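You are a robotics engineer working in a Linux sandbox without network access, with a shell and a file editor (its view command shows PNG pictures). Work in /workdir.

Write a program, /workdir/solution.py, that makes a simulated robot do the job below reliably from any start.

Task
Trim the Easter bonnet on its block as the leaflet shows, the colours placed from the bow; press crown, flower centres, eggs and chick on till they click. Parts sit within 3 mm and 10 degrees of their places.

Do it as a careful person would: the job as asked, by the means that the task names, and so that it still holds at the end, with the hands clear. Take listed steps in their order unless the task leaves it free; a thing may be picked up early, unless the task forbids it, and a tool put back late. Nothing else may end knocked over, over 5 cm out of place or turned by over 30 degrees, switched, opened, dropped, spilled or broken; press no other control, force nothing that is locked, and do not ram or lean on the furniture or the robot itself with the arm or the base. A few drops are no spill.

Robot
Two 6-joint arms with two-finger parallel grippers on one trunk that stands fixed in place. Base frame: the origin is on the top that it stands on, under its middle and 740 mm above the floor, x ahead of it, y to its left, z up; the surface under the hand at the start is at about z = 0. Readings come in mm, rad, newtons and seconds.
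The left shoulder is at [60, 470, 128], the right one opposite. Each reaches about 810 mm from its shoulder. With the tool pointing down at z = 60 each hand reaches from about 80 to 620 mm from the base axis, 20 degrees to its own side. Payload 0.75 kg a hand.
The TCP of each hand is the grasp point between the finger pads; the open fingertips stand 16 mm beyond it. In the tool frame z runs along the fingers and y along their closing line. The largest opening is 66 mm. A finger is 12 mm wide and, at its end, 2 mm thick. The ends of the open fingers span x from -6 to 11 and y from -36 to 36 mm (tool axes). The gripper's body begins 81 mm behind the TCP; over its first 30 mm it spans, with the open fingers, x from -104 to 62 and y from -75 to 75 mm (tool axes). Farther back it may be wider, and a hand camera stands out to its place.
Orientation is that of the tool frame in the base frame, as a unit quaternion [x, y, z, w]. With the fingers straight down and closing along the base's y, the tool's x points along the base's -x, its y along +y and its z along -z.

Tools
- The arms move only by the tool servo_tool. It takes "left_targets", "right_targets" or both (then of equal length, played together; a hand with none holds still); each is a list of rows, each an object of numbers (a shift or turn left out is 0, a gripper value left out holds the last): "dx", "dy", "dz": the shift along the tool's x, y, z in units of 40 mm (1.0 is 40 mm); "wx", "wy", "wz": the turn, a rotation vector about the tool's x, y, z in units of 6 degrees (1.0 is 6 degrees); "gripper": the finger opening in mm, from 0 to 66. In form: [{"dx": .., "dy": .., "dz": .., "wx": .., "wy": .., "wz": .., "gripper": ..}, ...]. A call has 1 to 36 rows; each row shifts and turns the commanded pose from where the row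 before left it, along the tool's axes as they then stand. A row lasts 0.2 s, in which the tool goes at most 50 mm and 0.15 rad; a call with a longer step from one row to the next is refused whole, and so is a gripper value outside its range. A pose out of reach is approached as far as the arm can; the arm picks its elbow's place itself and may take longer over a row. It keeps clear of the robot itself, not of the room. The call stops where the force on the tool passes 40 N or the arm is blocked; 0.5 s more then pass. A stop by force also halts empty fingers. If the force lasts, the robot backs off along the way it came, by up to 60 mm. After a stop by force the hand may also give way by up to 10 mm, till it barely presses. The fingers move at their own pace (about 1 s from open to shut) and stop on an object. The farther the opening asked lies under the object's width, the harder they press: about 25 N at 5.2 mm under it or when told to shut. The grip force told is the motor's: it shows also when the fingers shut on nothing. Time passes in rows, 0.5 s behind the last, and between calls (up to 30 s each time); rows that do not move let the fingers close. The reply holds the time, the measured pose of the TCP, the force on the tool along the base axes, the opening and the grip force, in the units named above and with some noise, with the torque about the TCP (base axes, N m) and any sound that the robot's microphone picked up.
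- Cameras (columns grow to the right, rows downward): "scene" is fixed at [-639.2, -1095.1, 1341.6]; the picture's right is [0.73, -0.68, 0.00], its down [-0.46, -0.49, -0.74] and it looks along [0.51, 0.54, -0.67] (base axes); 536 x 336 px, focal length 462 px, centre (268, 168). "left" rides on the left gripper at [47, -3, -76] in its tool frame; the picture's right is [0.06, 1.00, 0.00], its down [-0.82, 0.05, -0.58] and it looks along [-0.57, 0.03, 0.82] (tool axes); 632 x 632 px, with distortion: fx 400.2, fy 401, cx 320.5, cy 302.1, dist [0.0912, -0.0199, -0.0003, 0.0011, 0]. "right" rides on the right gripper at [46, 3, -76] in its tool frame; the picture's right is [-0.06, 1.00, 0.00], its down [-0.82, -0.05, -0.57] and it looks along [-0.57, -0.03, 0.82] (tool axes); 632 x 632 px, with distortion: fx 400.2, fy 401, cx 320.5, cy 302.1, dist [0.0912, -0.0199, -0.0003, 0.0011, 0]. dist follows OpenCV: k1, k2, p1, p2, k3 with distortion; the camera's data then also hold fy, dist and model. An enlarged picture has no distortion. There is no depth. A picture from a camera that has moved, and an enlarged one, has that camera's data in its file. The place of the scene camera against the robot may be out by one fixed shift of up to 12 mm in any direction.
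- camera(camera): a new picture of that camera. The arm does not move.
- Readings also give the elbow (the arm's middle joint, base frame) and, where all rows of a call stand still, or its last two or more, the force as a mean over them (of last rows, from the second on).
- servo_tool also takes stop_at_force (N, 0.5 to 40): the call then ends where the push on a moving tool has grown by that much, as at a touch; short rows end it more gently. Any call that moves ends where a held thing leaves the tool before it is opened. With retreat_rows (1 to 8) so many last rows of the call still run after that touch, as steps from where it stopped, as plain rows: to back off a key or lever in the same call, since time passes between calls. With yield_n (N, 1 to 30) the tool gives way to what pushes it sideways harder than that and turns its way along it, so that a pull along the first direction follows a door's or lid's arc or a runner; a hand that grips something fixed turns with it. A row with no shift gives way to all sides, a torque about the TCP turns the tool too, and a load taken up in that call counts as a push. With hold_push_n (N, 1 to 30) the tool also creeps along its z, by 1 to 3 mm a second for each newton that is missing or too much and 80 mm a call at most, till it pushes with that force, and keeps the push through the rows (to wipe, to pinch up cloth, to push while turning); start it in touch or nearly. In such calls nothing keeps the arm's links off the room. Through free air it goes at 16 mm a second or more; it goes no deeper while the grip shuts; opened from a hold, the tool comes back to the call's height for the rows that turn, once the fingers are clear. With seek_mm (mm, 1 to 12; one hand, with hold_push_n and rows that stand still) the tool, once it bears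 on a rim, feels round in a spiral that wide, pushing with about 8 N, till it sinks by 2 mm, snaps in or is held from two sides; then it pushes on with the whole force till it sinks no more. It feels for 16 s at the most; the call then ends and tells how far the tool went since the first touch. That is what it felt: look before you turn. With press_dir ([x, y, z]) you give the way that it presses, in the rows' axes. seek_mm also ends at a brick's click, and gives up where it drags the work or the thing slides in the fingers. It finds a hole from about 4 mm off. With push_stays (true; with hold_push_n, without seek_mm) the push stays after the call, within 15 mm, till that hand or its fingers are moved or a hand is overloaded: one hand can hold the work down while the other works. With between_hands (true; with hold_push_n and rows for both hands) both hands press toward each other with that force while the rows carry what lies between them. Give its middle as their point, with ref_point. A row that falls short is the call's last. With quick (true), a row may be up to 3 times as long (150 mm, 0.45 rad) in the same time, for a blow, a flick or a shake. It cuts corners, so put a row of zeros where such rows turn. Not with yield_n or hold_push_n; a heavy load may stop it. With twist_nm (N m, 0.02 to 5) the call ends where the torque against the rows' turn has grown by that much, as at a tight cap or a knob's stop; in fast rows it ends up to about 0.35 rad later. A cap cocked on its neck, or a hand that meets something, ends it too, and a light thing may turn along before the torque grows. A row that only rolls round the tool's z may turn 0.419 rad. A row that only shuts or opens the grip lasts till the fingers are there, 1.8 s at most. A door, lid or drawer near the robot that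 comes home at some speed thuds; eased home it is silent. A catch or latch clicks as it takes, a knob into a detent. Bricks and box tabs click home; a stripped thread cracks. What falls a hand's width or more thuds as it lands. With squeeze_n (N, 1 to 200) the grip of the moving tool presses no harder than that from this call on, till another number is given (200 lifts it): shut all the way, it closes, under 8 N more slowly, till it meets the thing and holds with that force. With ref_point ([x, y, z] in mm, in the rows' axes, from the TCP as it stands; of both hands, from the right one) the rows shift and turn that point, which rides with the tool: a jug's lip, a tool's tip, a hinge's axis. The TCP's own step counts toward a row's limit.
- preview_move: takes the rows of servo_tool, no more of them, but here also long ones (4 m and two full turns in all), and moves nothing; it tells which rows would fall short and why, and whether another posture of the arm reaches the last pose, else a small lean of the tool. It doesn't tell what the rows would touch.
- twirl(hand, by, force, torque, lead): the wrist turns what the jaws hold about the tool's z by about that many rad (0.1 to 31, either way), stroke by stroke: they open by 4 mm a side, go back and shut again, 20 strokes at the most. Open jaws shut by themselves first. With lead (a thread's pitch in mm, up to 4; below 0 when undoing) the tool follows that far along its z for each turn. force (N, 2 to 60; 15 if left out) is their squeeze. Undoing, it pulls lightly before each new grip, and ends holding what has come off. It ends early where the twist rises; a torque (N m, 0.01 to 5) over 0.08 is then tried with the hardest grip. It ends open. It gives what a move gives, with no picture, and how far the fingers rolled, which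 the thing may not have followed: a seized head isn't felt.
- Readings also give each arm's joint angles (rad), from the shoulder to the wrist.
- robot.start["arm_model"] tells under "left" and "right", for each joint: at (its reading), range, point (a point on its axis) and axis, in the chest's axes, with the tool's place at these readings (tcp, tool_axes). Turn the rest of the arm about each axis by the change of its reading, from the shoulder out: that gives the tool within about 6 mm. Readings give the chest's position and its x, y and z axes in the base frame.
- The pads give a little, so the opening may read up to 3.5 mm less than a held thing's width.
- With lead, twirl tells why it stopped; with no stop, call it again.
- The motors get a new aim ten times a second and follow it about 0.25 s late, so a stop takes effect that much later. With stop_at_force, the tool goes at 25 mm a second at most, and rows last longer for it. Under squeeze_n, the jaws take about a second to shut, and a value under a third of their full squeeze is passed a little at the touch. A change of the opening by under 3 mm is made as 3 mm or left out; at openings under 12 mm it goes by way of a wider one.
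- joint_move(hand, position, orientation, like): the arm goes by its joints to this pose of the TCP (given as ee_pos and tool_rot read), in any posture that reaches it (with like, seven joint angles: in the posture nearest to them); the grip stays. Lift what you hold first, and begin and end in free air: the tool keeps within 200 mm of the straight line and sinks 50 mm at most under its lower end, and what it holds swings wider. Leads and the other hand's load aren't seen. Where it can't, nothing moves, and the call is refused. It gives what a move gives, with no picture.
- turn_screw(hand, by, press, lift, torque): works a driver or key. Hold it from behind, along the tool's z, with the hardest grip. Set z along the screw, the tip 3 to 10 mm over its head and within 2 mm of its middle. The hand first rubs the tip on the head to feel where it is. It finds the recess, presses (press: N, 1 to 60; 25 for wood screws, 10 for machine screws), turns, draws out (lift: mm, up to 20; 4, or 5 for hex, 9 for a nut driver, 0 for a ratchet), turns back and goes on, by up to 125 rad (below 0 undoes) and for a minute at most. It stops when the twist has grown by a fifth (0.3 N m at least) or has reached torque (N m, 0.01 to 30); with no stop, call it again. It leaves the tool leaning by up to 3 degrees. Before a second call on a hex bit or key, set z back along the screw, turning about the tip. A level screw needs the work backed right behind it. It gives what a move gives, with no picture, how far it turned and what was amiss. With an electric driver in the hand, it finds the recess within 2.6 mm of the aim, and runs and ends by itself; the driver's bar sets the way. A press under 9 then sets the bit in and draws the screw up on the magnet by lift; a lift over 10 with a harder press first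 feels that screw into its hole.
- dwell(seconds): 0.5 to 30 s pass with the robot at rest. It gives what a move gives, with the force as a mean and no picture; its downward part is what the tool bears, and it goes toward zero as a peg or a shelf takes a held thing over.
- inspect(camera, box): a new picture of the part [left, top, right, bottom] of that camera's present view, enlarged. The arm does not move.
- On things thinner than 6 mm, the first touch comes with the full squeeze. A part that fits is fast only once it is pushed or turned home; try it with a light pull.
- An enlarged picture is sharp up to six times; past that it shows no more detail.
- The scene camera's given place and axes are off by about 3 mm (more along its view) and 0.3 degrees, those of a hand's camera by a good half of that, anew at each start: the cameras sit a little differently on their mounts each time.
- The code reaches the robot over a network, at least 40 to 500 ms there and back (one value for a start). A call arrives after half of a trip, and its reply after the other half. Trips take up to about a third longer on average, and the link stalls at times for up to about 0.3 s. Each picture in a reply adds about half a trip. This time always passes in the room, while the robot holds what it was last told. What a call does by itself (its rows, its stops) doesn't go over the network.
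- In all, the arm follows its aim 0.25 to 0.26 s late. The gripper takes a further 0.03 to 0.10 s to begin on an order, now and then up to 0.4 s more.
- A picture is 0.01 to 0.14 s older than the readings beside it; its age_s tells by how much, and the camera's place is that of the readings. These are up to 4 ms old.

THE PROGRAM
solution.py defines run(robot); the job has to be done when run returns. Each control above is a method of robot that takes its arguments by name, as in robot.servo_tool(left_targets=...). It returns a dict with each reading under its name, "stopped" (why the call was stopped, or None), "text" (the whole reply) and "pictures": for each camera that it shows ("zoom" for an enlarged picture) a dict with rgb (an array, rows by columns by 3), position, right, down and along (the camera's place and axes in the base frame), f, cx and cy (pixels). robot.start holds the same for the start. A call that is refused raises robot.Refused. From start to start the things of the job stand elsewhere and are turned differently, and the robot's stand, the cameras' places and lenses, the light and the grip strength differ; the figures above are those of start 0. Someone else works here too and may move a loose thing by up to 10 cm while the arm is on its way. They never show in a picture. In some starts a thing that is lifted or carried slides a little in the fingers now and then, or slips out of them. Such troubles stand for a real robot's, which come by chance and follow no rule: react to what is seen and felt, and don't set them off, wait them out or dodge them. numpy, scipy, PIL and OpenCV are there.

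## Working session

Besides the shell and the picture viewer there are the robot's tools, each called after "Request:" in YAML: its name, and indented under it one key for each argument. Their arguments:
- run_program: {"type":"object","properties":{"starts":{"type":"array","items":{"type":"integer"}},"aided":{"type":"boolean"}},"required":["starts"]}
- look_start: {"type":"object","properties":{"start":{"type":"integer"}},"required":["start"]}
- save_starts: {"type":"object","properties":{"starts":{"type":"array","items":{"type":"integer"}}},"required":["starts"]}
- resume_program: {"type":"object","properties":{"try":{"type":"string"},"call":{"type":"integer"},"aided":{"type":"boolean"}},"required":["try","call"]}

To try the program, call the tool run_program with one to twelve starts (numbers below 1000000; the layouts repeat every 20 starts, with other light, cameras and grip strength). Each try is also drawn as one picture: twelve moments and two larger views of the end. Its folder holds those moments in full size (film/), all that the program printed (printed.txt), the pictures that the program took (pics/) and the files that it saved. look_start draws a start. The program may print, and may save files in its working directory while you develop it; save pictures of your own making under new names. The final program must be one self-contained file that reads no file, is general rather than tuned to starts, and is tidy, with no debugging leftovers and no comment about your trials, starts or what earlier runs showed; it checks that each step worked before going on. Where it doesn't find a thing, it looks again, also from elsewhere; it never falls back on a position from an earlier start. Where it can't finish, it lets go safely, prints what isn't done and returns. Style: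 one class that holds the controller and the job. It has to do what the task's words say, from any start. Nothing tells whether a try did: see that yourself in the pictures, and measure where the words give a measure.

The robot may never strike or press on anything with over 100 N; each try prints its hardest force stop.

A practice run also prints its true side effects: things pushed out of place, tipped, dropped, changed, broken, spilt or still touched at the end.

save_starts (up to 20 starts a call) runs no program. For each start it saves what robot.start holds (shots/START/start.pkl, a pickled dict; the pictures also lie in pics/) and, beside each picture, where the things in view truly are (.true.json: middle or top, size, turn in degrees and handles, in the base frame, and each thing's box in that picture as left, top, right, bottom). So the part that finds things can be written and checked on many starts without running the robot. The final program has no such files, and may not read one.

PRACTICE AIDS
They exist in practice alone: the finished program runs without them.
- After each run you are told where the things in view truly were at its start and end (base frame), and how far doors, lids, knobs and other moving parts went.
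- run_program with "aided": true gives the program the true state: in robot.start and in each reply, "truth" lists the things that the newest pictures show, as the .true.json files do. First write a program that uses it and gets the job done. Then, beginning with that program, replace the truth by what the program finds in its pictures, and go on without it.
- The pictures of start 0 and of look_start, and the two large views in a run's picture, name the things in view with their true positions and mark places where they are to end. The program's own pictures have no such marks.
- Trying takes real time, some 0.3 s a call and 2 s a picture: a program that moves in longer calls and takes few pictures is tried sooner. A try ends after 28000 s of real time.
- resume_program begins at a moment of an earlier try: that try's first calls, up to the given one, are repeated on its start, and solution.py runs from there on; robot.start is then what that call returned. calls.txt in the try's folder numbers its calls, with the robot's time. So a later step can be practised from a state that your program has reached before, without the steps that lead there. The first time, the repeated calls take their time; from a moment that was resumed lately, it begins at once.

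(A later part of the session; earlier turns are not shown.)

```bash
cd /workdir; cat src/50_job.py
```

```text
# ---------------------------------------------------------------- the job

# The leaflet's steps: the part, and the angle of its pin counter-clockwise from the bow (None: in the middle).
STEMS, PEGS = (80, 200, 320), (20, 140, 260)
STEPS = [(("brim", "straw"), None), (("crown", "straw"), None), (("band", "lilac"), None),
         *((("leaf", "green"), angle) for angle in STEMS),
         *((("large", colour), angle) for colour, angle in zip(("pink", "lilac", "purple"), STEMS)),
         *((("small", colour), angle) for colour, angle in zip(("purple", "white", "pink"), STEMS)),
         *((("centre", "gold"), angle) for angle in STEMS),
         *((("egg", colour), angle) for colour, angle in zip(("blue", "orange", "lime"), PEGS)),
         (("nest", "brown"), None), (("chick", "gold"), None)]
# For each part: the height of its seat over the brim's underside, that of the tip it slips over, and its turn from the bow.
SEATS = {"brim": (0, 27.5, 0), "crown": (DECK, 27.5, 0), "band": (DECK, DECK + CROWN_TOP, 0),
         "leaf": (3.3, STEM_TOP, 30), "large": (6.4, STEM_TOP, 0), "small": (9.3, STEM_TOP, 30),
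         "centre": (11.7, STEM_TOP, 0), "egg": (DECK, PEG_TOP, 0),
         "nest": (38.3, DECK + CROWN_PIN_TOP, 0), "chick": (41, DECK + CROWN_PIN_TOP, 0)}
# The parts that click home: the point where fingertips can press them, and how far apart the fingers are for that.
CLICKING = {"crown": (UP * CROWN_TOP, 28), "centre": (UP * 24, 0), "egg": (UP * 33.9, 0), "chick": (HEAD + UP * 9.4, 0)}
PATIENCE = 45    # actions that one step may take
MISHAPS = (RuntimeError, ValueError, cv2.error)
BRIM_SLACK = [5, 5, 1, 0.006, 0.006, 0.1]
# Places to look from: bearing and distance from the shoulder, height, and the tool's lean, roll and sideways lean.
HOME = (10, 300, 300, 0, 0, 0)
LOOKOUTS = [(10, 300, 310, -8, 0, 0), (35, 290, 310, -8, 0, 0), (60, 300, 300, -10, 30, 10), (85, 330, 290, -5, -30, -10),
            (85, 460, 230, 0, 60, 0), (65, 480, 220, 0, -70, 20), (50, 420, 260, -5, -110, 0), (45, 380, 250, -10, 70, -25),
            (20, 350, 280, -5, 120, 0), (10, 330, 300, 0, 90, 0), (10, 400, 260, -5, 60, 0), (40, 460, 260, 25, 0, 0)]
RUN_IN = 11.
ROW_UNITS = np.repeat([40, 6 * DEG], 3)
SAG = np.array([0, -2.65, -2.5, -12, -12, 0]) / 1000     # how far each joint's aim has to lead it for each N m of weight,
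STICK = np.array([4.8, 2.5, 7.2, 1.8, 1.8, 4]) / 1000       # how far to overcome its friction,
DRAG = np.array([0, 1.3, 0, 0, 0, 0]) / 1000            # and how much that grows with the weight


def lookout(hand, bearing, distance, height, lean, roll, side):
    """Joint angles for a place to look from; the left arm's are mirrored."""
    bearing, roll, side = np.array([bearing, roll, side]) * DEG * (-1 if hand == "left" else 1)
    rot = spin(2, bearing) @ spin(0, side) @ downward(0, lean * DEG) @ spin(2, roll)
    return joints(hand, pose(SHOULDER[hand] * [1, 1, 0] + spin(2, bearing) @ [distance, 0, height], rot))


def seat_of(step, brim):
    (kind, _), angle = step
    height, _, twist = SEATS[kind]
    place = spin(2, (angle or 0) * DEG) @ [ORBIT * (angle is not None), 0, height]
    return brim @ standing(place, twist * DEG)


class Milliner:
    """Drives both arms and trims the bonnet."""

    def __init__(self, robot):
        self.robot = robot
        self.q, self.command, self.opening, self.given_mounts, self.tables = {}, {}, {}, {}, {}
        self.errors = {hand: np.zeros(len(ERROR_SPREAD)) for hand in HANDS}
        self.things, self.failed, self.heights, self.field = [], [], None, None
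        self.hand, self.held, self.clicked = "left", None, False
        self.read(robot.start)
        for hand in HANDS:
            self.given_mounts[hand] = inv(links(hand, self.q[hand])[0]) @ given_frame(robot.start["pictures"][hand])
        self.mounts = dict(self.given_mounts)

    def note(self, *words):
        pass

    def show(self, *words):
        pass

    # ------------------------------------------------------------ moving

    def listen(self, reply):
        self.clicked |= any(word in str(reply.get("heard")) for word in ("snap", "click"))

    def read(self, reply):
        self.reply = reply
        self.listen(reply)
        for hand in HANDS:
            rot = Rotation.from_quat(reply[hand + "_tool_rot"]).as_matrix()
            self.q[hand] = joints(hand, pose(reply[hand + "_ee_pos"], rot))
            self.opening[hand] = reply[hand + "_grip_width"]

    def tool(self):
        return true_tool(self.hand, self.q[self.hand], self.errors[self.hand])

    def solve(self, tools, hand=None):
        return true_joints(hand or self.hand, tools, self.errors[hand or self.hand])

    def near(self, tool):
        """Joint angles for that pose, with the tool leaning outward as much as it takes to reach it."""
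        axis = np.cross(tool[:3, 3] - SHOULDER[self.hand], UP)
        q = self.solve(np.array([nudged(tool, np.r_[0, 0, 0, axis / norm(axis) * lean * DEG]) for lean in range(0, 30, 3)]))
        return q[np.argmax(np.minimum(leeway(q), 0.04))]

    def play(self, aims, opening=None, may_stop=False, **options):
        """Send the working arm's aim through these poses, one a row. False if it was stopped, where that may be."""
        hand, ends, aims = self.hand, [self.command[self.hand], *aims], []
        for start, end in zip(ends, ends[1:]):
            step = gap(end, start)
            aims += [*between(start, end, 2 + int(max(norm(step[:3]) / 45, norm(step[3:]) / 0.14)))[1:]]
        for first in range(0, len(aims), 36):
            rows, command = [], self.command[hand]
            for tool in aims[first:first + 36]:
                step = gap(inv(command) @ tool, pose())
                step = np.r_[step[:3].round(1), step[3:].round(3)]
                command = command @ nudged(pose(), step)
                rows.append(dict(zip(("dx", "dy", "dz", "wx", "wy", "wz"), (step / ROW_UNITS).tolist())))
            if opening is not None:
                rows[0]["gripper"] = float(np.clip(opening, 0, WIDEST))
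            self.read(self.robot.servo_tool(**{hand + "_targets": rows}, **options))
            self.command[hand] = links(hand, self.q[hand])[0] if self.reply["stopped"] else command
            if self.reply["stopped"] and not may_stop:
                raise RuntimeError(self.reply["stopped"])
            if self.reply["stopped"]:
                return False
        return True

    def follow(self, path, pace, opening=None, **options):
        """Move along a joint path at that many mm a row, leading the soft joints by what weight and friction take."""
        if leeway(path).min() < -0.1:
            raise RuntimeError("the way is out of reach")
        walked = np.r_[0, np.cumsum(strides(self.hand, path))]
        ease = 0.3 * (walked[-1] > 2 * pace)
        count = int(np.ceil(walked[-1] / pace * (1 + ease)))
        shares = np.arange(1, count + 1) / count
        shares = shares - ease * np.sin(2 * np.pi * shares) / (2 * np.pi)
        rows = np.array([np.interp(shares * walked[-1], walked, joint) for joint in path.T]).T
        ways = np.clip(np.diff(rows, axis=0, prepend=path[:1]) * count / 0.001, -1, 1)
        rows, ways = np.vstack([rows, rows[-1], rows[-1], rows[-1]]), np.vstack([ways, ways[-1], ways[-1], np.zeros(6)])
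        weight = gravity(self.hand, rows)
        return self.play(links(self.hand, rows + SAG * weight + ways * (STICK + DRAG * np.abs(weight)))[0], opening, **options)

    def glide(self, tool, pace=10., opening=None, **options):
        """Move the TCP straight to that pose."""
        return self.follow(self.solve(between(self.tool(), tool)), pace, opening, **options)

    def shift(self, steps, **options):
        """Shift the aim by these steps, one a row, without turning it; the joints then trail it steadily."""
        return self.play(shifted(self.command[self.hand], np.cumsum(steps, 0)), **options)

    def sink(self, depth, pace=2.5, **options):
        count = int(np.ceil(abs(depth) / pace))
        return self.shift([-UP * depth / count] * count, **options)

    def lower(self, tool, beyond=0.):
        """Sink to the height of that pose or till something is in the way. How much is left to go."""
        left = self.tool()[2, 3] - tool[2, 3]
        for limit in (np.inf, 3, 3, 3):
            depth = min(left + beyond, limit)
            if depth < 0.8:
                break
            self.sink(depth)
            before, left = left, self.tool()[2, 3] - tool[2, 3]
            if before - left < 0.25 * depth:
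                break
        return left

    def relax(self):
        self.glide(self.tool())

    def settle(self, tool, point=FINGERTIP, tolerance=0.5):
        """Come down to that pose from above, and again with a better aim till that point of the tool is in its place."""
        self.glide(shifted(tool, UP * RUN_IN))
        q, arm = self.q[self.hand], (tool[:3, 3] - SHOULDER[self.hand]) * [1, 1, 0]
        trail = gap(*links(self.hand, q + np.outer([1, 0], STICK * [0, 1, 1, 0, -1, 0]))[0])[:3]
        self.shift([(trail - UP * RUN_IN) / 5] * 5)
        for attempt in range(7):
            off = (carry(tool, point[None]) - carry(self.tool(), point[None]))[0]
            if norm(off * [1, 1, 0.25]) < tolerance * (1 + attempt / 10):
                break
            swing = np.cross(UP, arm)
            swing *= STICK[0] * np.clip(swing @ off / norm(arm) / 0.4, -1, 1)
            self.shift([UP * RUN_IN + 0.8 * off + swing, 0 * UP, 0 * UP, -swing, *np.outer([0.3, 0.25, 0.2, 0.15, 0.1], -UP * RUN_IN)])
        self.note("settled", attempt, off)

    def rise(self, height, pace=8.):
        self.follow(np.array([self.near(shifted(self.tool(), UP * lift)) for lift in np.linspace(0, height, 6)]), pace)

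    def set_fingers(self, opening, rows=1, **options):
        return self.play(self.command[self.hand][None].repeat(rows, 0), opening, True, **options)

    def grip(self, width=None):
        """Shut the fingers hard, or with just the force that pinches a soft part to that width."""
        for force in (1, 1.5, 2, 2.5, 3, 4, 5) if width else [200]:
            self.set_fingers(0, 6 if width else 2, squeeze_n=force)
            if width and self.opening[self.hand] <= width:
                break

    def room(self, *ignored, hollow=False):
        """All that is in the way but these things; the space under the bonnet's brim counts as free only if hollow."""
        posts = [np.zeros((0, 5))]
        for thing in self.things:
            if thing.known != LOST and all(thing is not other for other in (*ignored, self.held)):
                posts.append(posts_of(thing))
                if hollow and thing.step and thing.kind == "brim":
                    posts[-1][0, 3:] = BLOCK_TOP + 3, BLOCK_TOP - 9
        return SimpleNamespace(field=self.field, posts=np.vstack(posts))

    def headroom(self, path, opening=0.):
        """How far the hand and what it holds stay off all things, at each of these joint angles."""
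        balls = hand_balls(max(opening, self.opening[self.hand]))
        if self.held:
            points = carry(self.held.hold, part_points(self.held.kind))
            balls = np.vstack([balls, np.c_[points, np.zeros(len(points))]])
        return leeway_in(self.room(), true_tool(self.hand, path, self.errors[self.hand]), balls)

    def route(self, goal, opening):
        """The best joint path to these joint angles that clears the room: lifted and drawn in as far as it needs to be."""
        hand = self.hand
        ends = np.array([self.q[hand], goal])
        tools, best = true_tool(hand, ends, self.errors[hand]), (np.inf, None)
        inward = (SHOULDER[hand] - tools[:, :3, 3]) * [1, 1, 0]
        for level, pull in ((level, pull) for level in (0, 60, 85, 110, 140, 180, 240) for pull in (0, 0.1, 0.25)):
            lifted = shifted(tools, np.maximum(level - tools[:, 2, 3:], 0) * UP + pull * inward)
            corners = np.vstack([ends[0], self.solve(lifted) if level or pull else ends, ends[1]])
            if leeway(corners[1:3]).min() < min(0, leeway(ends).min()) - 0.01:
                continue
            path = np.vstack([np.linspace(a, b, n, endpoint=False) for a, b, n in zip(corners, corners[1:], (8, 50, 8))] + [goal])
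            free, steps = self.headroom(path, opening), strides(hand, path)
            walked = np.r_[0, np.cumsum(steps)]
            wanted = np.minimum(14, np.minimum(free[0] + 0.3 * walked, free[-1] + 0.3 * (walked[-1] - walked)))
            cost = walked[-1] + 40 * max(0, np.max(wanted - free)) ** 2
            best = min(best, (cost, path), key=lambda pair: pair[0])
        self.note("route", round(best[0]), round(strides(hand, best[1]).sum()))
        return best[1]

    def travel(self, goal, opening=None):
        """Go to these joint angles, clear of all things."""
        if leeway(goal) < -0.05:
            raise RuntimeError("the place is out of reach")
        self.follow(self.route(goal, opening or 0), 20 if self.held else 26, opening)

    def use(self, hand):
        """Let this hand do the work, with the other one out of its way."""
        if hand != self.hand:
            self.travel(lookout(self.hand, *HOME))
            self.hand = hand

    # ------------------------------------------------------------ looking

    def picture(self):
        reply = self.robot.camera(camera=self.hand)
        self.listen(reply)
        return reply["pictures"][self.hand]

    def view_of(self, hand, picture):
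        view = make_view(picture, self.tables[hand])
        view.hand, view.q = hand, joints(hand, view.frame @ inv(self.given_mounts[hand]))
        return view

    def place_view(self, view):
        view.tool = true_tool(view.hand, view.q, self.errors[view.hand])
        view.frame = view.tool @ self.mounts[view.hand]
        hide(view, fingers(self.opening[view.hand], (0, 20, 40, 60, 85)), view.tool)
        return view

    def look(self):
        return self.place_view(self.view_of(self.hand, self.picture()))

    def start_up(self):
        for self.hand in HANDS[::-1]:
            q = lookout(self.hand, *HOME)
            tool = links(self.hand, q)[0]
            like = np.insert(q * ([-1, 1, 1, -1, 1, -1] if self.hand == "left" else 1), 2, 0)
            self.read(self.robot.joint_move(hand=self.hand, position=tool[:3, 3].tolist(), like=like.tolist(),
                                            orientation=Rotation.from_matrix(tool[:3, :3]).as_quat().tolist()))
            self.command[self.hand] = tool

    def survey(self):
        """Look the table over with both hands; from that, learn the arms' errors, the things' places and the room."""
        views = []
        for self.hand in HANDS:
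            pictures = []
            for place in [*LOOKOUTS, HOME]:
                self.follow(np.linspace(self.q[self.hand], lookout(self.hand, *place), 20), 26)
                pictures += [self.picture()] if place != HOME else []
            self.tables[self.hand] = table_colour(pictures)
            own = [self.view_of(self.hand, picture) for picture in pictures]
            self.mounts[self.hand] = mount_by_fingers(own, self.mounts[self.hand], WIDEST)
            views += [self.place_view(view) for view in own]
        plain = [sort for sort in COUNT if sort[0] not in ROLLING]
        for doubt, sorts in ((1., [sort for sort in plain if sort[0] in ("block", "brim", "large", "leaf")]), (0.2, plain)):
            sightings = [found for view in views for found in spot(view, sorts, doubt)]
            sure = [found for found in sightings if found.quality > 0.6 and found.bare > 0.4 and found.shown > 0.45]
            self.errors = calibrate(sure, self.mounts, self.errors)[0]
            local = [inv(found.view.frame) @ found.frame for found in sightings]
            views = [self.place_view(view) for view in views]
            for found, frame in zip(sightings, local):
                found.frame = found.view.frame @ frame
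        sightings += [found for view in views for found in spot(view, [sort for sort in COUNT if sort[0] in ROLLING])]
        self.things = gather(sightings, views)
        self.heights = chart_room(views, [thing for thing in self.things if thing.known != LOST])
        self.field = distance_field(self.heights)

    def the(self, kind):
        return next(thing for thing in self.things if thing.kind == kind)

    def without(self, view, things):
        """The picture with these things blotted out."""
        view = SimpleNamespace(**{**vars(view), "label": view.label.copy()})
        for thing in things:
            hide(view, SHAPES[thing.kind], view.tool @ thing.hold if thing is self.held else thing.frame, 4)
        return view
```

```bash
cd /workdir; cat src/55_look.py src/60_plan.py
```

```text
    def alike(self, thing):
        """The other things that could be taken for this one by their colour."""
        return [other for other in self.things if other is not thing and other.known != LOST and other.kind != "brim"
                and is_colour(LABEL[other.sort[1]], thing.sort[1])]

    def look_at(self, place, distance, earlier=(), wish=None, ignored=()):
        """A clear picture of the place from that far: along other lines than the earlier views, or along the wished one."""
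        room, hollow, options = self.room(), self.room(*ignored, hollow=True), []
        leans, rolls = np.meshgrid(np.arange(-30, 46, 15) * DEG, np.arange(-150, 151, 25) * DEG)
        for hand in HANDS:
            rot = downward(heading(place - SHOULDER[hand]), leans.ravel()) @ spin(2, rolls.ravel())
            sight = rot @ unit(np.array([-0.4, 0, 1]))
            tools = pose(place - sight * distance - rot @ self.mounts[hand][:3, 3], rot)
            q = self.solve(tools, hand)
            blocked = clearance(hollow, place - sight[:, None, None] * np.arange(12, 100, 8)[:, None, None]) < 4
            cost = norm((q - self.q[hand]) * [1.5, 1.5, 1, 0.5, 0.5, 0.35]) + 3 * (hand != self.hand) + 1.5 * blocked.sum(1)
            cost += 0.2 / np.maximum(leeway(q), 0.01) + 6 * np.maximum(sight[:, 2] + 0.8, 0)
            cost += sum(10 * np.maximum(0.7 - norm(sight - unit(place - view.frame[:3, 3])), 0) for view in earlier)
            cost += 0 if wish is None else 10 * norm(sight - unit(wish))
            able = (leeway(q) > 0.08) & (leeway_in(room, tools, hand_balls(WIDEST)) > 12)
            options += [(cost[k], hand, q[k]) for k in np.flatnonzero(able)]
        if not options and distance < 300:
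            return self.look_at(place, distance + 50, earlier, wish, ignored)
        if options:
            _, hand, q = min(options, key=lambda option: option[0])
            self.use(hand)
            self.travel(q, WIDEST)
        return self.look()

    def refit(self, thing):
        """Find the resting thing anew from here, about as it was. False if it isn't seen so."""
        view, form, colour = self.without(self.look(), self.alike(thing)), SHAPES[thing.kind], thing.sort[1]
        starts = [thing.frame, search(view, form, colour, [thing.frame], 8)[1][0]]
        fits = [fit([view], form, colour, start, [4, 4, 1.2, 0.02, 0.02, 0.05], (12, 6, 4, 2.5, 2)) for start in starts]
        best = max((judge([view], thing.sort, found) for found in fits), key=lambda found: found.quality)
        self.note("refit", thing.kind, best.share, best.filled, gap(best.frame, thing.frame) * [1, 1, 1, 57, 57, 57], best.shown, round(tilt(best.frame) / DEG))
        self.show(view, (thing.kind, best.frame))
        if best.quality < max(0.25, 0.5 - 0.1 * len(self.failed)) or thing.kind == "centre" and not self.failed and belied(view, best.frame):
            return False
        thing.frame = best.frame
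        return True

    def borne(self, thing, frame):
        """Whether the part can rest in that pose: it is not in the air or in the table, nor a picture on a leaflet."""
        place, low = middle(thing.kind, frame), levels(thing.kind, frame).min()
        fall = min(low, clearance(self.room(thing), np.r_[place[:2], low][None]))
        return low > -12 and fall < 15 and self.heights[cell_of(place + [23, 0, 0])] <= CLUTTER_HEIGHT

    def inspect(self, thing):
        """Look at the thing from two sides, to learn just how it lies. False if it isn't there."""
        form, place, views = SHAPES[thing.kind], middle(thing.kind, thing.frame), []
        for _ in range(2):
            view = self.look_at(place, 135 + 1.4 * form.radius, views, ignored=[thing])
            views.append(self.without(view, self.alike(thing)))
        found = examine(views, thing.sort, np.r_[place[:2], max(levels(thing.kind, thing.frame).min(), 0)], 28, tumbled=True)
        if found:
            self.note("inspect", thing.sort, found.share, found.filled, found.quality, middle(thing.kind, found.frame), round(tilt(found.frame) / DEG), levels(thing.kind, found.frame).min())
            for view in views:
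                self.show(view, (thing.kind, found.frame))
        if not found or found.quality < 0.35 or not self.borne(thing, found.frame):
            return False
        thing.frame, thing.known = found.frame, SURE
        if thing.kind == "chick" and tilt(thing.frame) < 0.4:
            self.face(thing, views)
        return True

    def face(self, chick, views):
        """Learn which way the standing chick looks, from a picture of its face."""
        for _ in range(4):
            frame = toward_beak(views, chick.frame)[0]
            frame = fit(views, SHAPES["chick"], "gold", frame, [2, 2, 2, 0.03, 0.03, 0.001], (4, 2.5, 2)).frame
            chick.frame, clearness = toward_beak(views, frame)
            self.note("face", len(views), clearness, heading(chick.frame[:3, 0]) / DEG)
            self.show(views[-1], ("chick", chick.frame))
            if len(views) > 2 and clearness > 0.3:
                break
            head, front = carry(chick.frame, HEAD[None])[0], -UP - 0.7 * chick.frame[:3, 0]
            views.append(self.look_at(head, 140, *(([], front) if clearness > 0.3 else (views, None)), [chick]))

    def sweep(self, place):
        """Pictures of the table round the place, then under the bonnet's brim, then all over."""
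        views, block = [], self.the("block").frame[:3, 3]
        for _ in range(3):
            views.append(self.look_at(place, 290, views))
            yield views[-1]
        for way in circle(1, 0, 5):
            yield self.look_at(block + 85 * way + 20 * UP, 220, wish=-way - UP)
        for hand in sorted(HANDS, key=lambda hand: hand != self.hand):
            for where in LOOKOUTS:
                self.use(hand)
                self.travel(lookout(hand, *where), WIDEST)
                yield self.look()

    def locate(self, thing):
        """Make sure of how the thing lies; if it isn't where it was, search for it."""
        if thing.known != LOST and self.inspect(thing):
            return
        thing.known, tried = LOST, []
        sorts = [sort for sort in COUNT if sort[1] == thing.sort[1]]
        for view in self.sweep(np.r_[thing.frame[:2, 3], 20]):
            sightings = spot(self.without(view, self.alike(thing)), sorts, 0, True, self.the("block").frame[:3, 3])
            self.note("sweep", thing.sort, *[(found.sort[0], round(found.quality, 2), middle(found.sort[0], found.frame).round(), round(tilt(found.frame) / DEG)) for found in sightings])
            self.show(view, *[(found.sort[0], found.frame) for found in sightings])
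            for found in sorted(sightings, key=lambda found: -found.quality):
                if found.sort == thing.sort and self.borne(thing, found.frame) and sum(clash(found, other) for other in tried) < 2:
                    thing.frame = found.frame
                    if self.inspect(thing):
                        return self.unmap(thing)
                    tried.append(found)
        raise RuntimeError(f"the {thing.sort[1]} {thing.kind} is nowhere to be seen")

    def unmap(self, thing):
        """Take the thing off the map, if it was put down there as clutter."""
        form, place = SHAPES[thing.kind], middle(thing.kind, thing.frame)
        if self.heights[cell_of(place)] == CLUTTER_HEIGHT:
            paint(self.heights, circle(form.radius + form.height, 0, at=place), levels(thing.kind, thing.frame).min(), np.minimum)
            self.field = distance_field(self.heights)

    def check_hold(self, view):
        """Find anew how the part sits in the fingers."""
        thing, local = self.held, SimpleNamespace(**{**vars(view), "frame": self.mounts[self.hand]})
        form, colour = SHAPES[thing.kind], thing.sort[1]
        if thing.kind in SOFT:
            form = squashed(form, thing.hold[1, :3], min(1, (self.opening[self.hand] + 1.7) / thing.width))

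        def fitted(start, slack):
            return judge([local], thing.sort, fit([local], form, colour, start, slack, (12, 6, 4, 2.5, 2)), form)

        fits = [fitted(thing.hold, [2, 0.7, 1, 0.02, 0.08, 0.05])]
        if fits[0].quality < 0.8 * thing.hold_quality:
            pivot = pose(FINGERTIP - UP * 5)
            swung = pivot @ pose(rot=spin(1, np.arange(-70, 71, 10) * DEG)) @ inv(pivot) @ thing.hold
            scores, starts = map(np.concatenate, zip(*(search(local, form, colour, [start], 10) for start in swung)))
            fits += [fitted(start, [4, 0.7, 4, 0.05, 0.15, 0.1]) for start in starts[np.argsort(-scores)[:4]]]
            self.note("searched")
        found = max(fits, key=lambda found: found.quality)
        self.note("hold", found.share, found.filled, gap(found.frame, thing.hold) * [1, 1, 1, 57, 57, 57], self.opening[self.hand])
        self.show(view, (form, view.tool @ found.frame))
        if self.opening[self.hand] < 0.4 * thing.width or found.filled < 0.5 or found.quality < 0.25:
            thing.known = ROUGH
            raise RuntimeError("the part isn't in the fingers as it was")
        thing.hold, thing.hold_quality = found.frame, found.quality

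    def move_bonnet(self, frame):
        """Take that for the brim's pose, and so for that of the block and all that sits on it."""
        self.the("brim").frame = frame
        self.the("block").frame = pose(frame[:3, 3] * [1, 1, 0])
        for thing in self.things:
            if thing.step:
                thing.frame = self.seat(thing.step)

    def check_bonnet(self, views):
        """Find the brim on the block anew, near to where it was. False if the pictures don't show it there."""
        brim, held = self.the("brim"), [self.held] if self.held else []
        on_top = [thing for thing in self.things if thing.step and thing is not brim]
        frame = standing([*brim.frame[:2, 3], BLOCK_TOP], heading(brim.frame[:3, 0]))
        masked = [self.without(view, on_top + held) for view in views]
        rim = fit(masked, RIM, "straw", frame, BRIM_SLACK, (16, 8, 4, 2))
        frame = standing([*rim.frame[:2, 3], BLOCK_TOP], heading(frame[:3, 0]) + brim_turn(masked, rim.frame))
        masked = [self.without(view, [thing for thing in on_top if thing.kind in ROLLING] + held) for view in views]
        found = fit(masked, CROWNED if self.the("crown").step else SHAPES["brim"], "straw", frame, BRIM_SLACK, (6, 3, 2, 2))
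        self.note("bonnet", rim.share, rim.points, gap(found.frame, brim.frame) * [1, 1, 1, 57, 57, 57], found.frame[2, 3])
        self.show(views[-1], ("bonnet", found.frame), *([(self.held.kind, views[-1].tool @ self.held.hold)] if self.held else []))
        if rim.share > 0.4:
            self.move_bonnet(found.frame)
        return rim.share > 0.4

    def review(self):
        """Make sure of where the block stands, and of where the bow of the brim on it points."""
        block, brim, views = self.the("block"), self.the("brim"), []
        if not brim.step:
            return self.locate(block)
        for _ in range(5):
            view = self.look_at(brim.frame[:3, 3], 270, views)
            views.append(view)
            level = standing([*brim.frame[:2, 3], BLOCK_TOP], heading(brim.frame[:3, 0]))
            starts = level, search(view, RIM, "straw", [level], 110)[1][0]
            rim = max((fit([view], RIM, "straw", start, BRIM_SLACK, (24, 12, 6, 3, 2)) for start in starts), key=lambda rim: rim.points)
            frame = toward_bow(view, rim.frame)
            self.note("review", rim.share, rim.points, frame is not None and gap(frame, brim.frame) * [1, 1, 1, 57, 57, 57])
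            if frame is not None and rim.share > 0.3:
                self.move_bonnet(frame)
                if self.check_bonnet([view]):
                    block.known = SURE
                    return
        if not self.the("crown").step:
            brim.step, brim.known = None, LOST
        raise RuntimeError("the brim and its bow aren't to be seen on the block")

    def in_place(self, thing, step):
        """Whether the part is where the step wants it, or needs only to be pressed down."""
        off = gap(thing.frame, self.seat(step, thing.frame))
        twisted = thing.kind in (*CUPS, "chick") and abs(off[5]) > min(5 + len(self.failed), 8) * DEG
        self.note("in_place", thing.kind, off * [1, 1, 1, 57, 57, 57])
        return (norm(off[:2]) < 4 and -4 < off[2] < (8 if thing.kind in CLICKING else 3)
                and tilt(thing.frame) < 8 * DEG and not twisted)

    def check_seat(self, thing, step):
        """Whether the part that was just let go is seen to sit in its place."""
        view, seat = self.look(), self.seat(step, thing.frame)
        if not self.check_bonnet([self.without(view, [thing])]):
            return False
        view = self.without(view, [self.the("crown")] * (thing.kind == "band"))
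        found = fit([view], SHAPES[thing.kind], thing.sort[1], seat, [3, 3, 1.5, 0.05, 0.05, 0.2], (12, 6, 4, 2.5, 2))
        self.note("seat", thing.kind, judge([view], thing.sort, found).share, found.filled)
        self.show(view, (thing.kind, found.frame))
        thing.frame = found.frame
        return judge([view], thing.sort, found).quality > 0.45 and self.in_place(thing, step)

    def check_below(self, view, step):
        """Make sure that the part is still there on which this step's part is to lie."""
        for thing in sorted(self.stack(step), key=lambda thing: thing.frame[2, 3])[-1:]:
            share = coloured(self.without(view, [self.held]), thing.sort, thing.frame)
            self.note("below", thing.sort, share)
            if share is not None and share < 0.15:
                thing.step, thing.known = None, LOST
                raise RuntimeError(f"the {thing.sort[1]} {thing.kind} is gone from its place")

    # ------------------------------------------------------------ planning

    def effort(self, hand, tools, openings, room):
        """What it costs the hand to work at these poses: near its limits, leaning, close to things or where it has failed."""
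        cost, able = np.full(len(tools), np.inf), np.flatnonzero(lean_of(tools) < MAX_LEAN)
        openings = np.broadcast_to(openings, len(tools))[able]
        spare = np.minimum(*(leeway(self.solve(shifted(tools[able], UP * lift), hand)) for lift in (0, HOVER + 10)))
        for opening in np.unique(openings[spare > 0.04]):
            mine = (spare > 0.04) & (openings == opening)
            chosen = tools[able[mine]]
            free = leeway_in(room, chosen, hand_balls(opening))
            cost[able[mine]] = 0.4 / spare[mine] + 3 * lean_of(chosen) ** 2 + np.where(free > -4.5, 5 * np.exp(-free / 2), np.inf)
        for tool in (tool for which, tool in self.failed if which == hand):
            cost += 5 * np.exp(-(norm(tools[:, :3, 3] - tool[:3, 3]) / 20) ** 2 - (angle_between(tools, tool) / 0.4) ** 2)
        return cost

    def room_for(self, thing, hollow=False):
        """All that is in the way of taking the part: not what lies in it, nor the flowers that it lies in."""
        return self.room(thing, *(other for other in self.things if rides(thing, other) or rides(other, thing)), hollow=hollow)

    def takings(self, thing, frame):
        """For each hand, the grips on the part in that pose, its width in them and their cost; of a held part, its hold."""
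        if thing is self.held and frame is thing.frame:
            return {self.hand: ((frame @ inv(thing.hold))[None], np.array([thing.width]), np.zeros(1))}
        tools, widths = grips(thing.kind, frame)
        room, options = self.room_for(thing), {}
        lifts = np.array([0, 3, 6] if frame is thing.frame and tilt(frame) > 0.5 else [0])
        end_on = (np.abs((tools[:, :3, 2] - 0.47 * tools[:, :3, 0]) @ frame[:3, 2]) > 0.95) * (tilt(frame) > 1)
        for hand in HANDS:
            costs = np.array([self.effort(hand, shifted(tools, UP * lift), astride(widths), room) + lift ** 2 / 3 for lift in lifts])
            cost = costs.min(0) + 2 * end_on + 0.3 * (hand != self.hand)
            options[hand] = shifted(tools, np.outer(lifts[costs.argmin(0)], UP)), widths, cost
        return options

    def best_move(self, thing, frame, goals, onward, room, seating=False):
        """The cheapest way to take the part from that pose and put it at one of the goals, each with its onward cost."""
        best = SimpleNamespace(cost=np.inf)
        for hand, (tools, widths, taking) in self.takings(thing, frame).items():
            able = np.flatnonzero(taking < best.cost)
            puts = goals[:, None] @ inv(frame) @ tools[able]
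            cost = self.effort(hand, puts.reshape(-1, 4, 4), np.tile(astride(widths[able], 5), len(goals)), room)
            cost = cost.reshape(puts.shape[:2]) + taking[able] + np.reshape(onward, (-1, 1))
            cost += 0.1 * np.arccos(np.clip(np.sum(puts[..., :3, 1] * tools[able, :3, 1], -1), -1, 1))
            if seating:
                cost += np.where(lean_of(puts) < SEAT_LEAN + 0.1 * bool(self.held), 10 * lean_of(puts) ** 2, np.inf)
            if cost.size and cost.min() < best.cost:
                goal, k = np.unravel_index(cost.argmin(), cost.shape)
                best = SimpleNamespace(cost=cost.min(), hand=hand, tool=tools[able[k]], width=widths[able[k]], goal=goals[goal],
                                       seating=seating)
        return best

    def free_spots(self, thing, count=7):
        """Open places on the table, away from the bonnet but near to it and to the part."""
        spots = np.array([[x, y, 0.] for x in range(110, 480, 15) for y in range(-330, 560, 15)])
        room, block = self.room(thing), self.the("block").frame[:3, 3]
        free = np.minimum(clearance(room, spots[:, None]), norm(spots - block) - 105)
        score = np.minimum(free, 75) - 0.07 * (norm(spots - block) + norm(spots - thing.frame[:3, 3]))
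        chosen = []
        for k in np.argsort(-score):
            if free[k] >= min(SHAPES[thing.kind].radius + 12, free.max()) and all(norm(spots[k] - spot) > 90 for spot in chosen):
                chosen.append(spots[k])
        return np.array(chosen[:count])

    def stack(self, step):
        """The cups that are on this step's pin."""
        return [thing for thing in self.things if thing.step and thing.step[1] == step[1] and thing.kind in (*CUPS, "nest")]

    def seat(self, step, like=None):
        """Where the step's part belongs; of the poses that are right, the one most like the given one."""
        brim = self.the("brim")
        frame = seat_of(step, brim.frame if brim.step else pose(self.the("block").frame[:3, 3] + UP * BLOCK_TOP))
        return frame if like is None else most_like(variants(step[0][0], frame), like)

    def plan(self, thing, step):
        """The part's next move: to its seat if it is due, else upright onto the table, else to lie better than it does."""
        kind, due = thing.kind, thing.sort == step[0]
        step = next(own for own in [step, *STEPS] if own[0] == thing.sort)
        seats, room, seat_room = variants(kind, self.seat(step)), self.room(thing), self.room(thing, *self.stack(step))
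        moves = [self.best_move(thing, thing.frame, seats, 0, seat_room, True)] if due else []
        if moves and moves[0].cost < (np.inf if kind == "brim" else 12):
            return moves[0]
        spots, yaws = self.free_spots(thing), np.arange(24) * np.pi / 12
        onward = [6 + min(self.best_move(thing, standing(spot, 0), seats, 0, seat_room, True).cost, 25) for spot in spots]
        uprights = np.array([standing(spot, yaws) for spot in spots])
        moves.append(self.best_move(thing, thing.frame, uprights.reshape(-1, 4, 4), np.repeat(onward, len(yaws)), room))
        if min(move.cost for move in moves) > 30 and tilt(thing.frame) > 0.5:
            for k in np.argsort(onward)[:3]:
                if kind in ROLLING:
                    goals = tipped(kind, thing.frame, LYING[kind], spots[k], yaws[::2])
                    later = [6 + self.best_move(thing, goal, uprights[k], onward[k], room).cost for goal in goals]
                else:
                    tips = np.linspace(0.4, tilt(thing.frame), 6)
                    goals = tipped(kind, thing.frame, tips, spots[k], yaws[::2, None]).reshape(-1, 4, 4)
                    later = np.tile(onward[k] + 10 + 12 * tips, 12)
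                moves.append(self.best_move(thing, thing.frame, goals, later, room))
        self.note("plan", np.array([move.cost for move in moves]))
        return min(moves, key=lambda move: move.cost)

    def plan_nudge(self, thing):
        """The hand, and the two ends of a stroke of its shut fingers that pushes the part toward open ground."""
        form, place = SHAPES[thing.kind], middle(thing.kind, thing.frame)
        size, floor = max(form.radius, form.height / 2), max(levels(thing.kind, thing.frame).min(), 0)
        full, solid, hollow = self.room(), self.room_for(thing), self.room_for(thing, True)
        rots = downward(np.arange(12)[:, None] * np.pi / 6, np.array([0, 25, 45]) * DEG).reshape(-1, 3, 3)
        options = []
        for way, (back, ahead) in product(circle(1, 0, 24), ((size + 7, 30), (size + 7, 60), (60, 60))):
            track = place + np.outer(np.linspace(10, ahead, 5), way)
            tight = max(0, min(form.radius, form.height / 2) - 3 - clearance(hollow, track))
            gain = min(clearance(solid, track[-1:]) - size, 25) - 5 * tight
            tips = np.r_[place[:2], floor + 6] + np.outer(np.linspace(-back, ahead - size, 6), way)
            tools = pose(tips[:, None] - rots @ FINGERTIP, rots)
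            for hand in HANDS:
                costs = self.effort(hand, tools[1:].reshape(-1, 4, 4), 0, hollow).reshape(5, -1).max(0)
                costs += self.effort(hand, tools[0], 0, full)
                options.append((costs.min() - gain, hand, *tools[[0, -1], costs.argmin()]))
        cost, *stroke = min(options, key=lambda option: option[0])
        self.note("nudge", cost, place, stroke[0], gap(stroke[2], stroke[1])[:3], lean_of(stroke[1]) / DEG)
        if cost == np.inf:
            raise RuntimeError(f"the {thing.sort[1]} {thing.kind} can't be reached")
        return stroke
```

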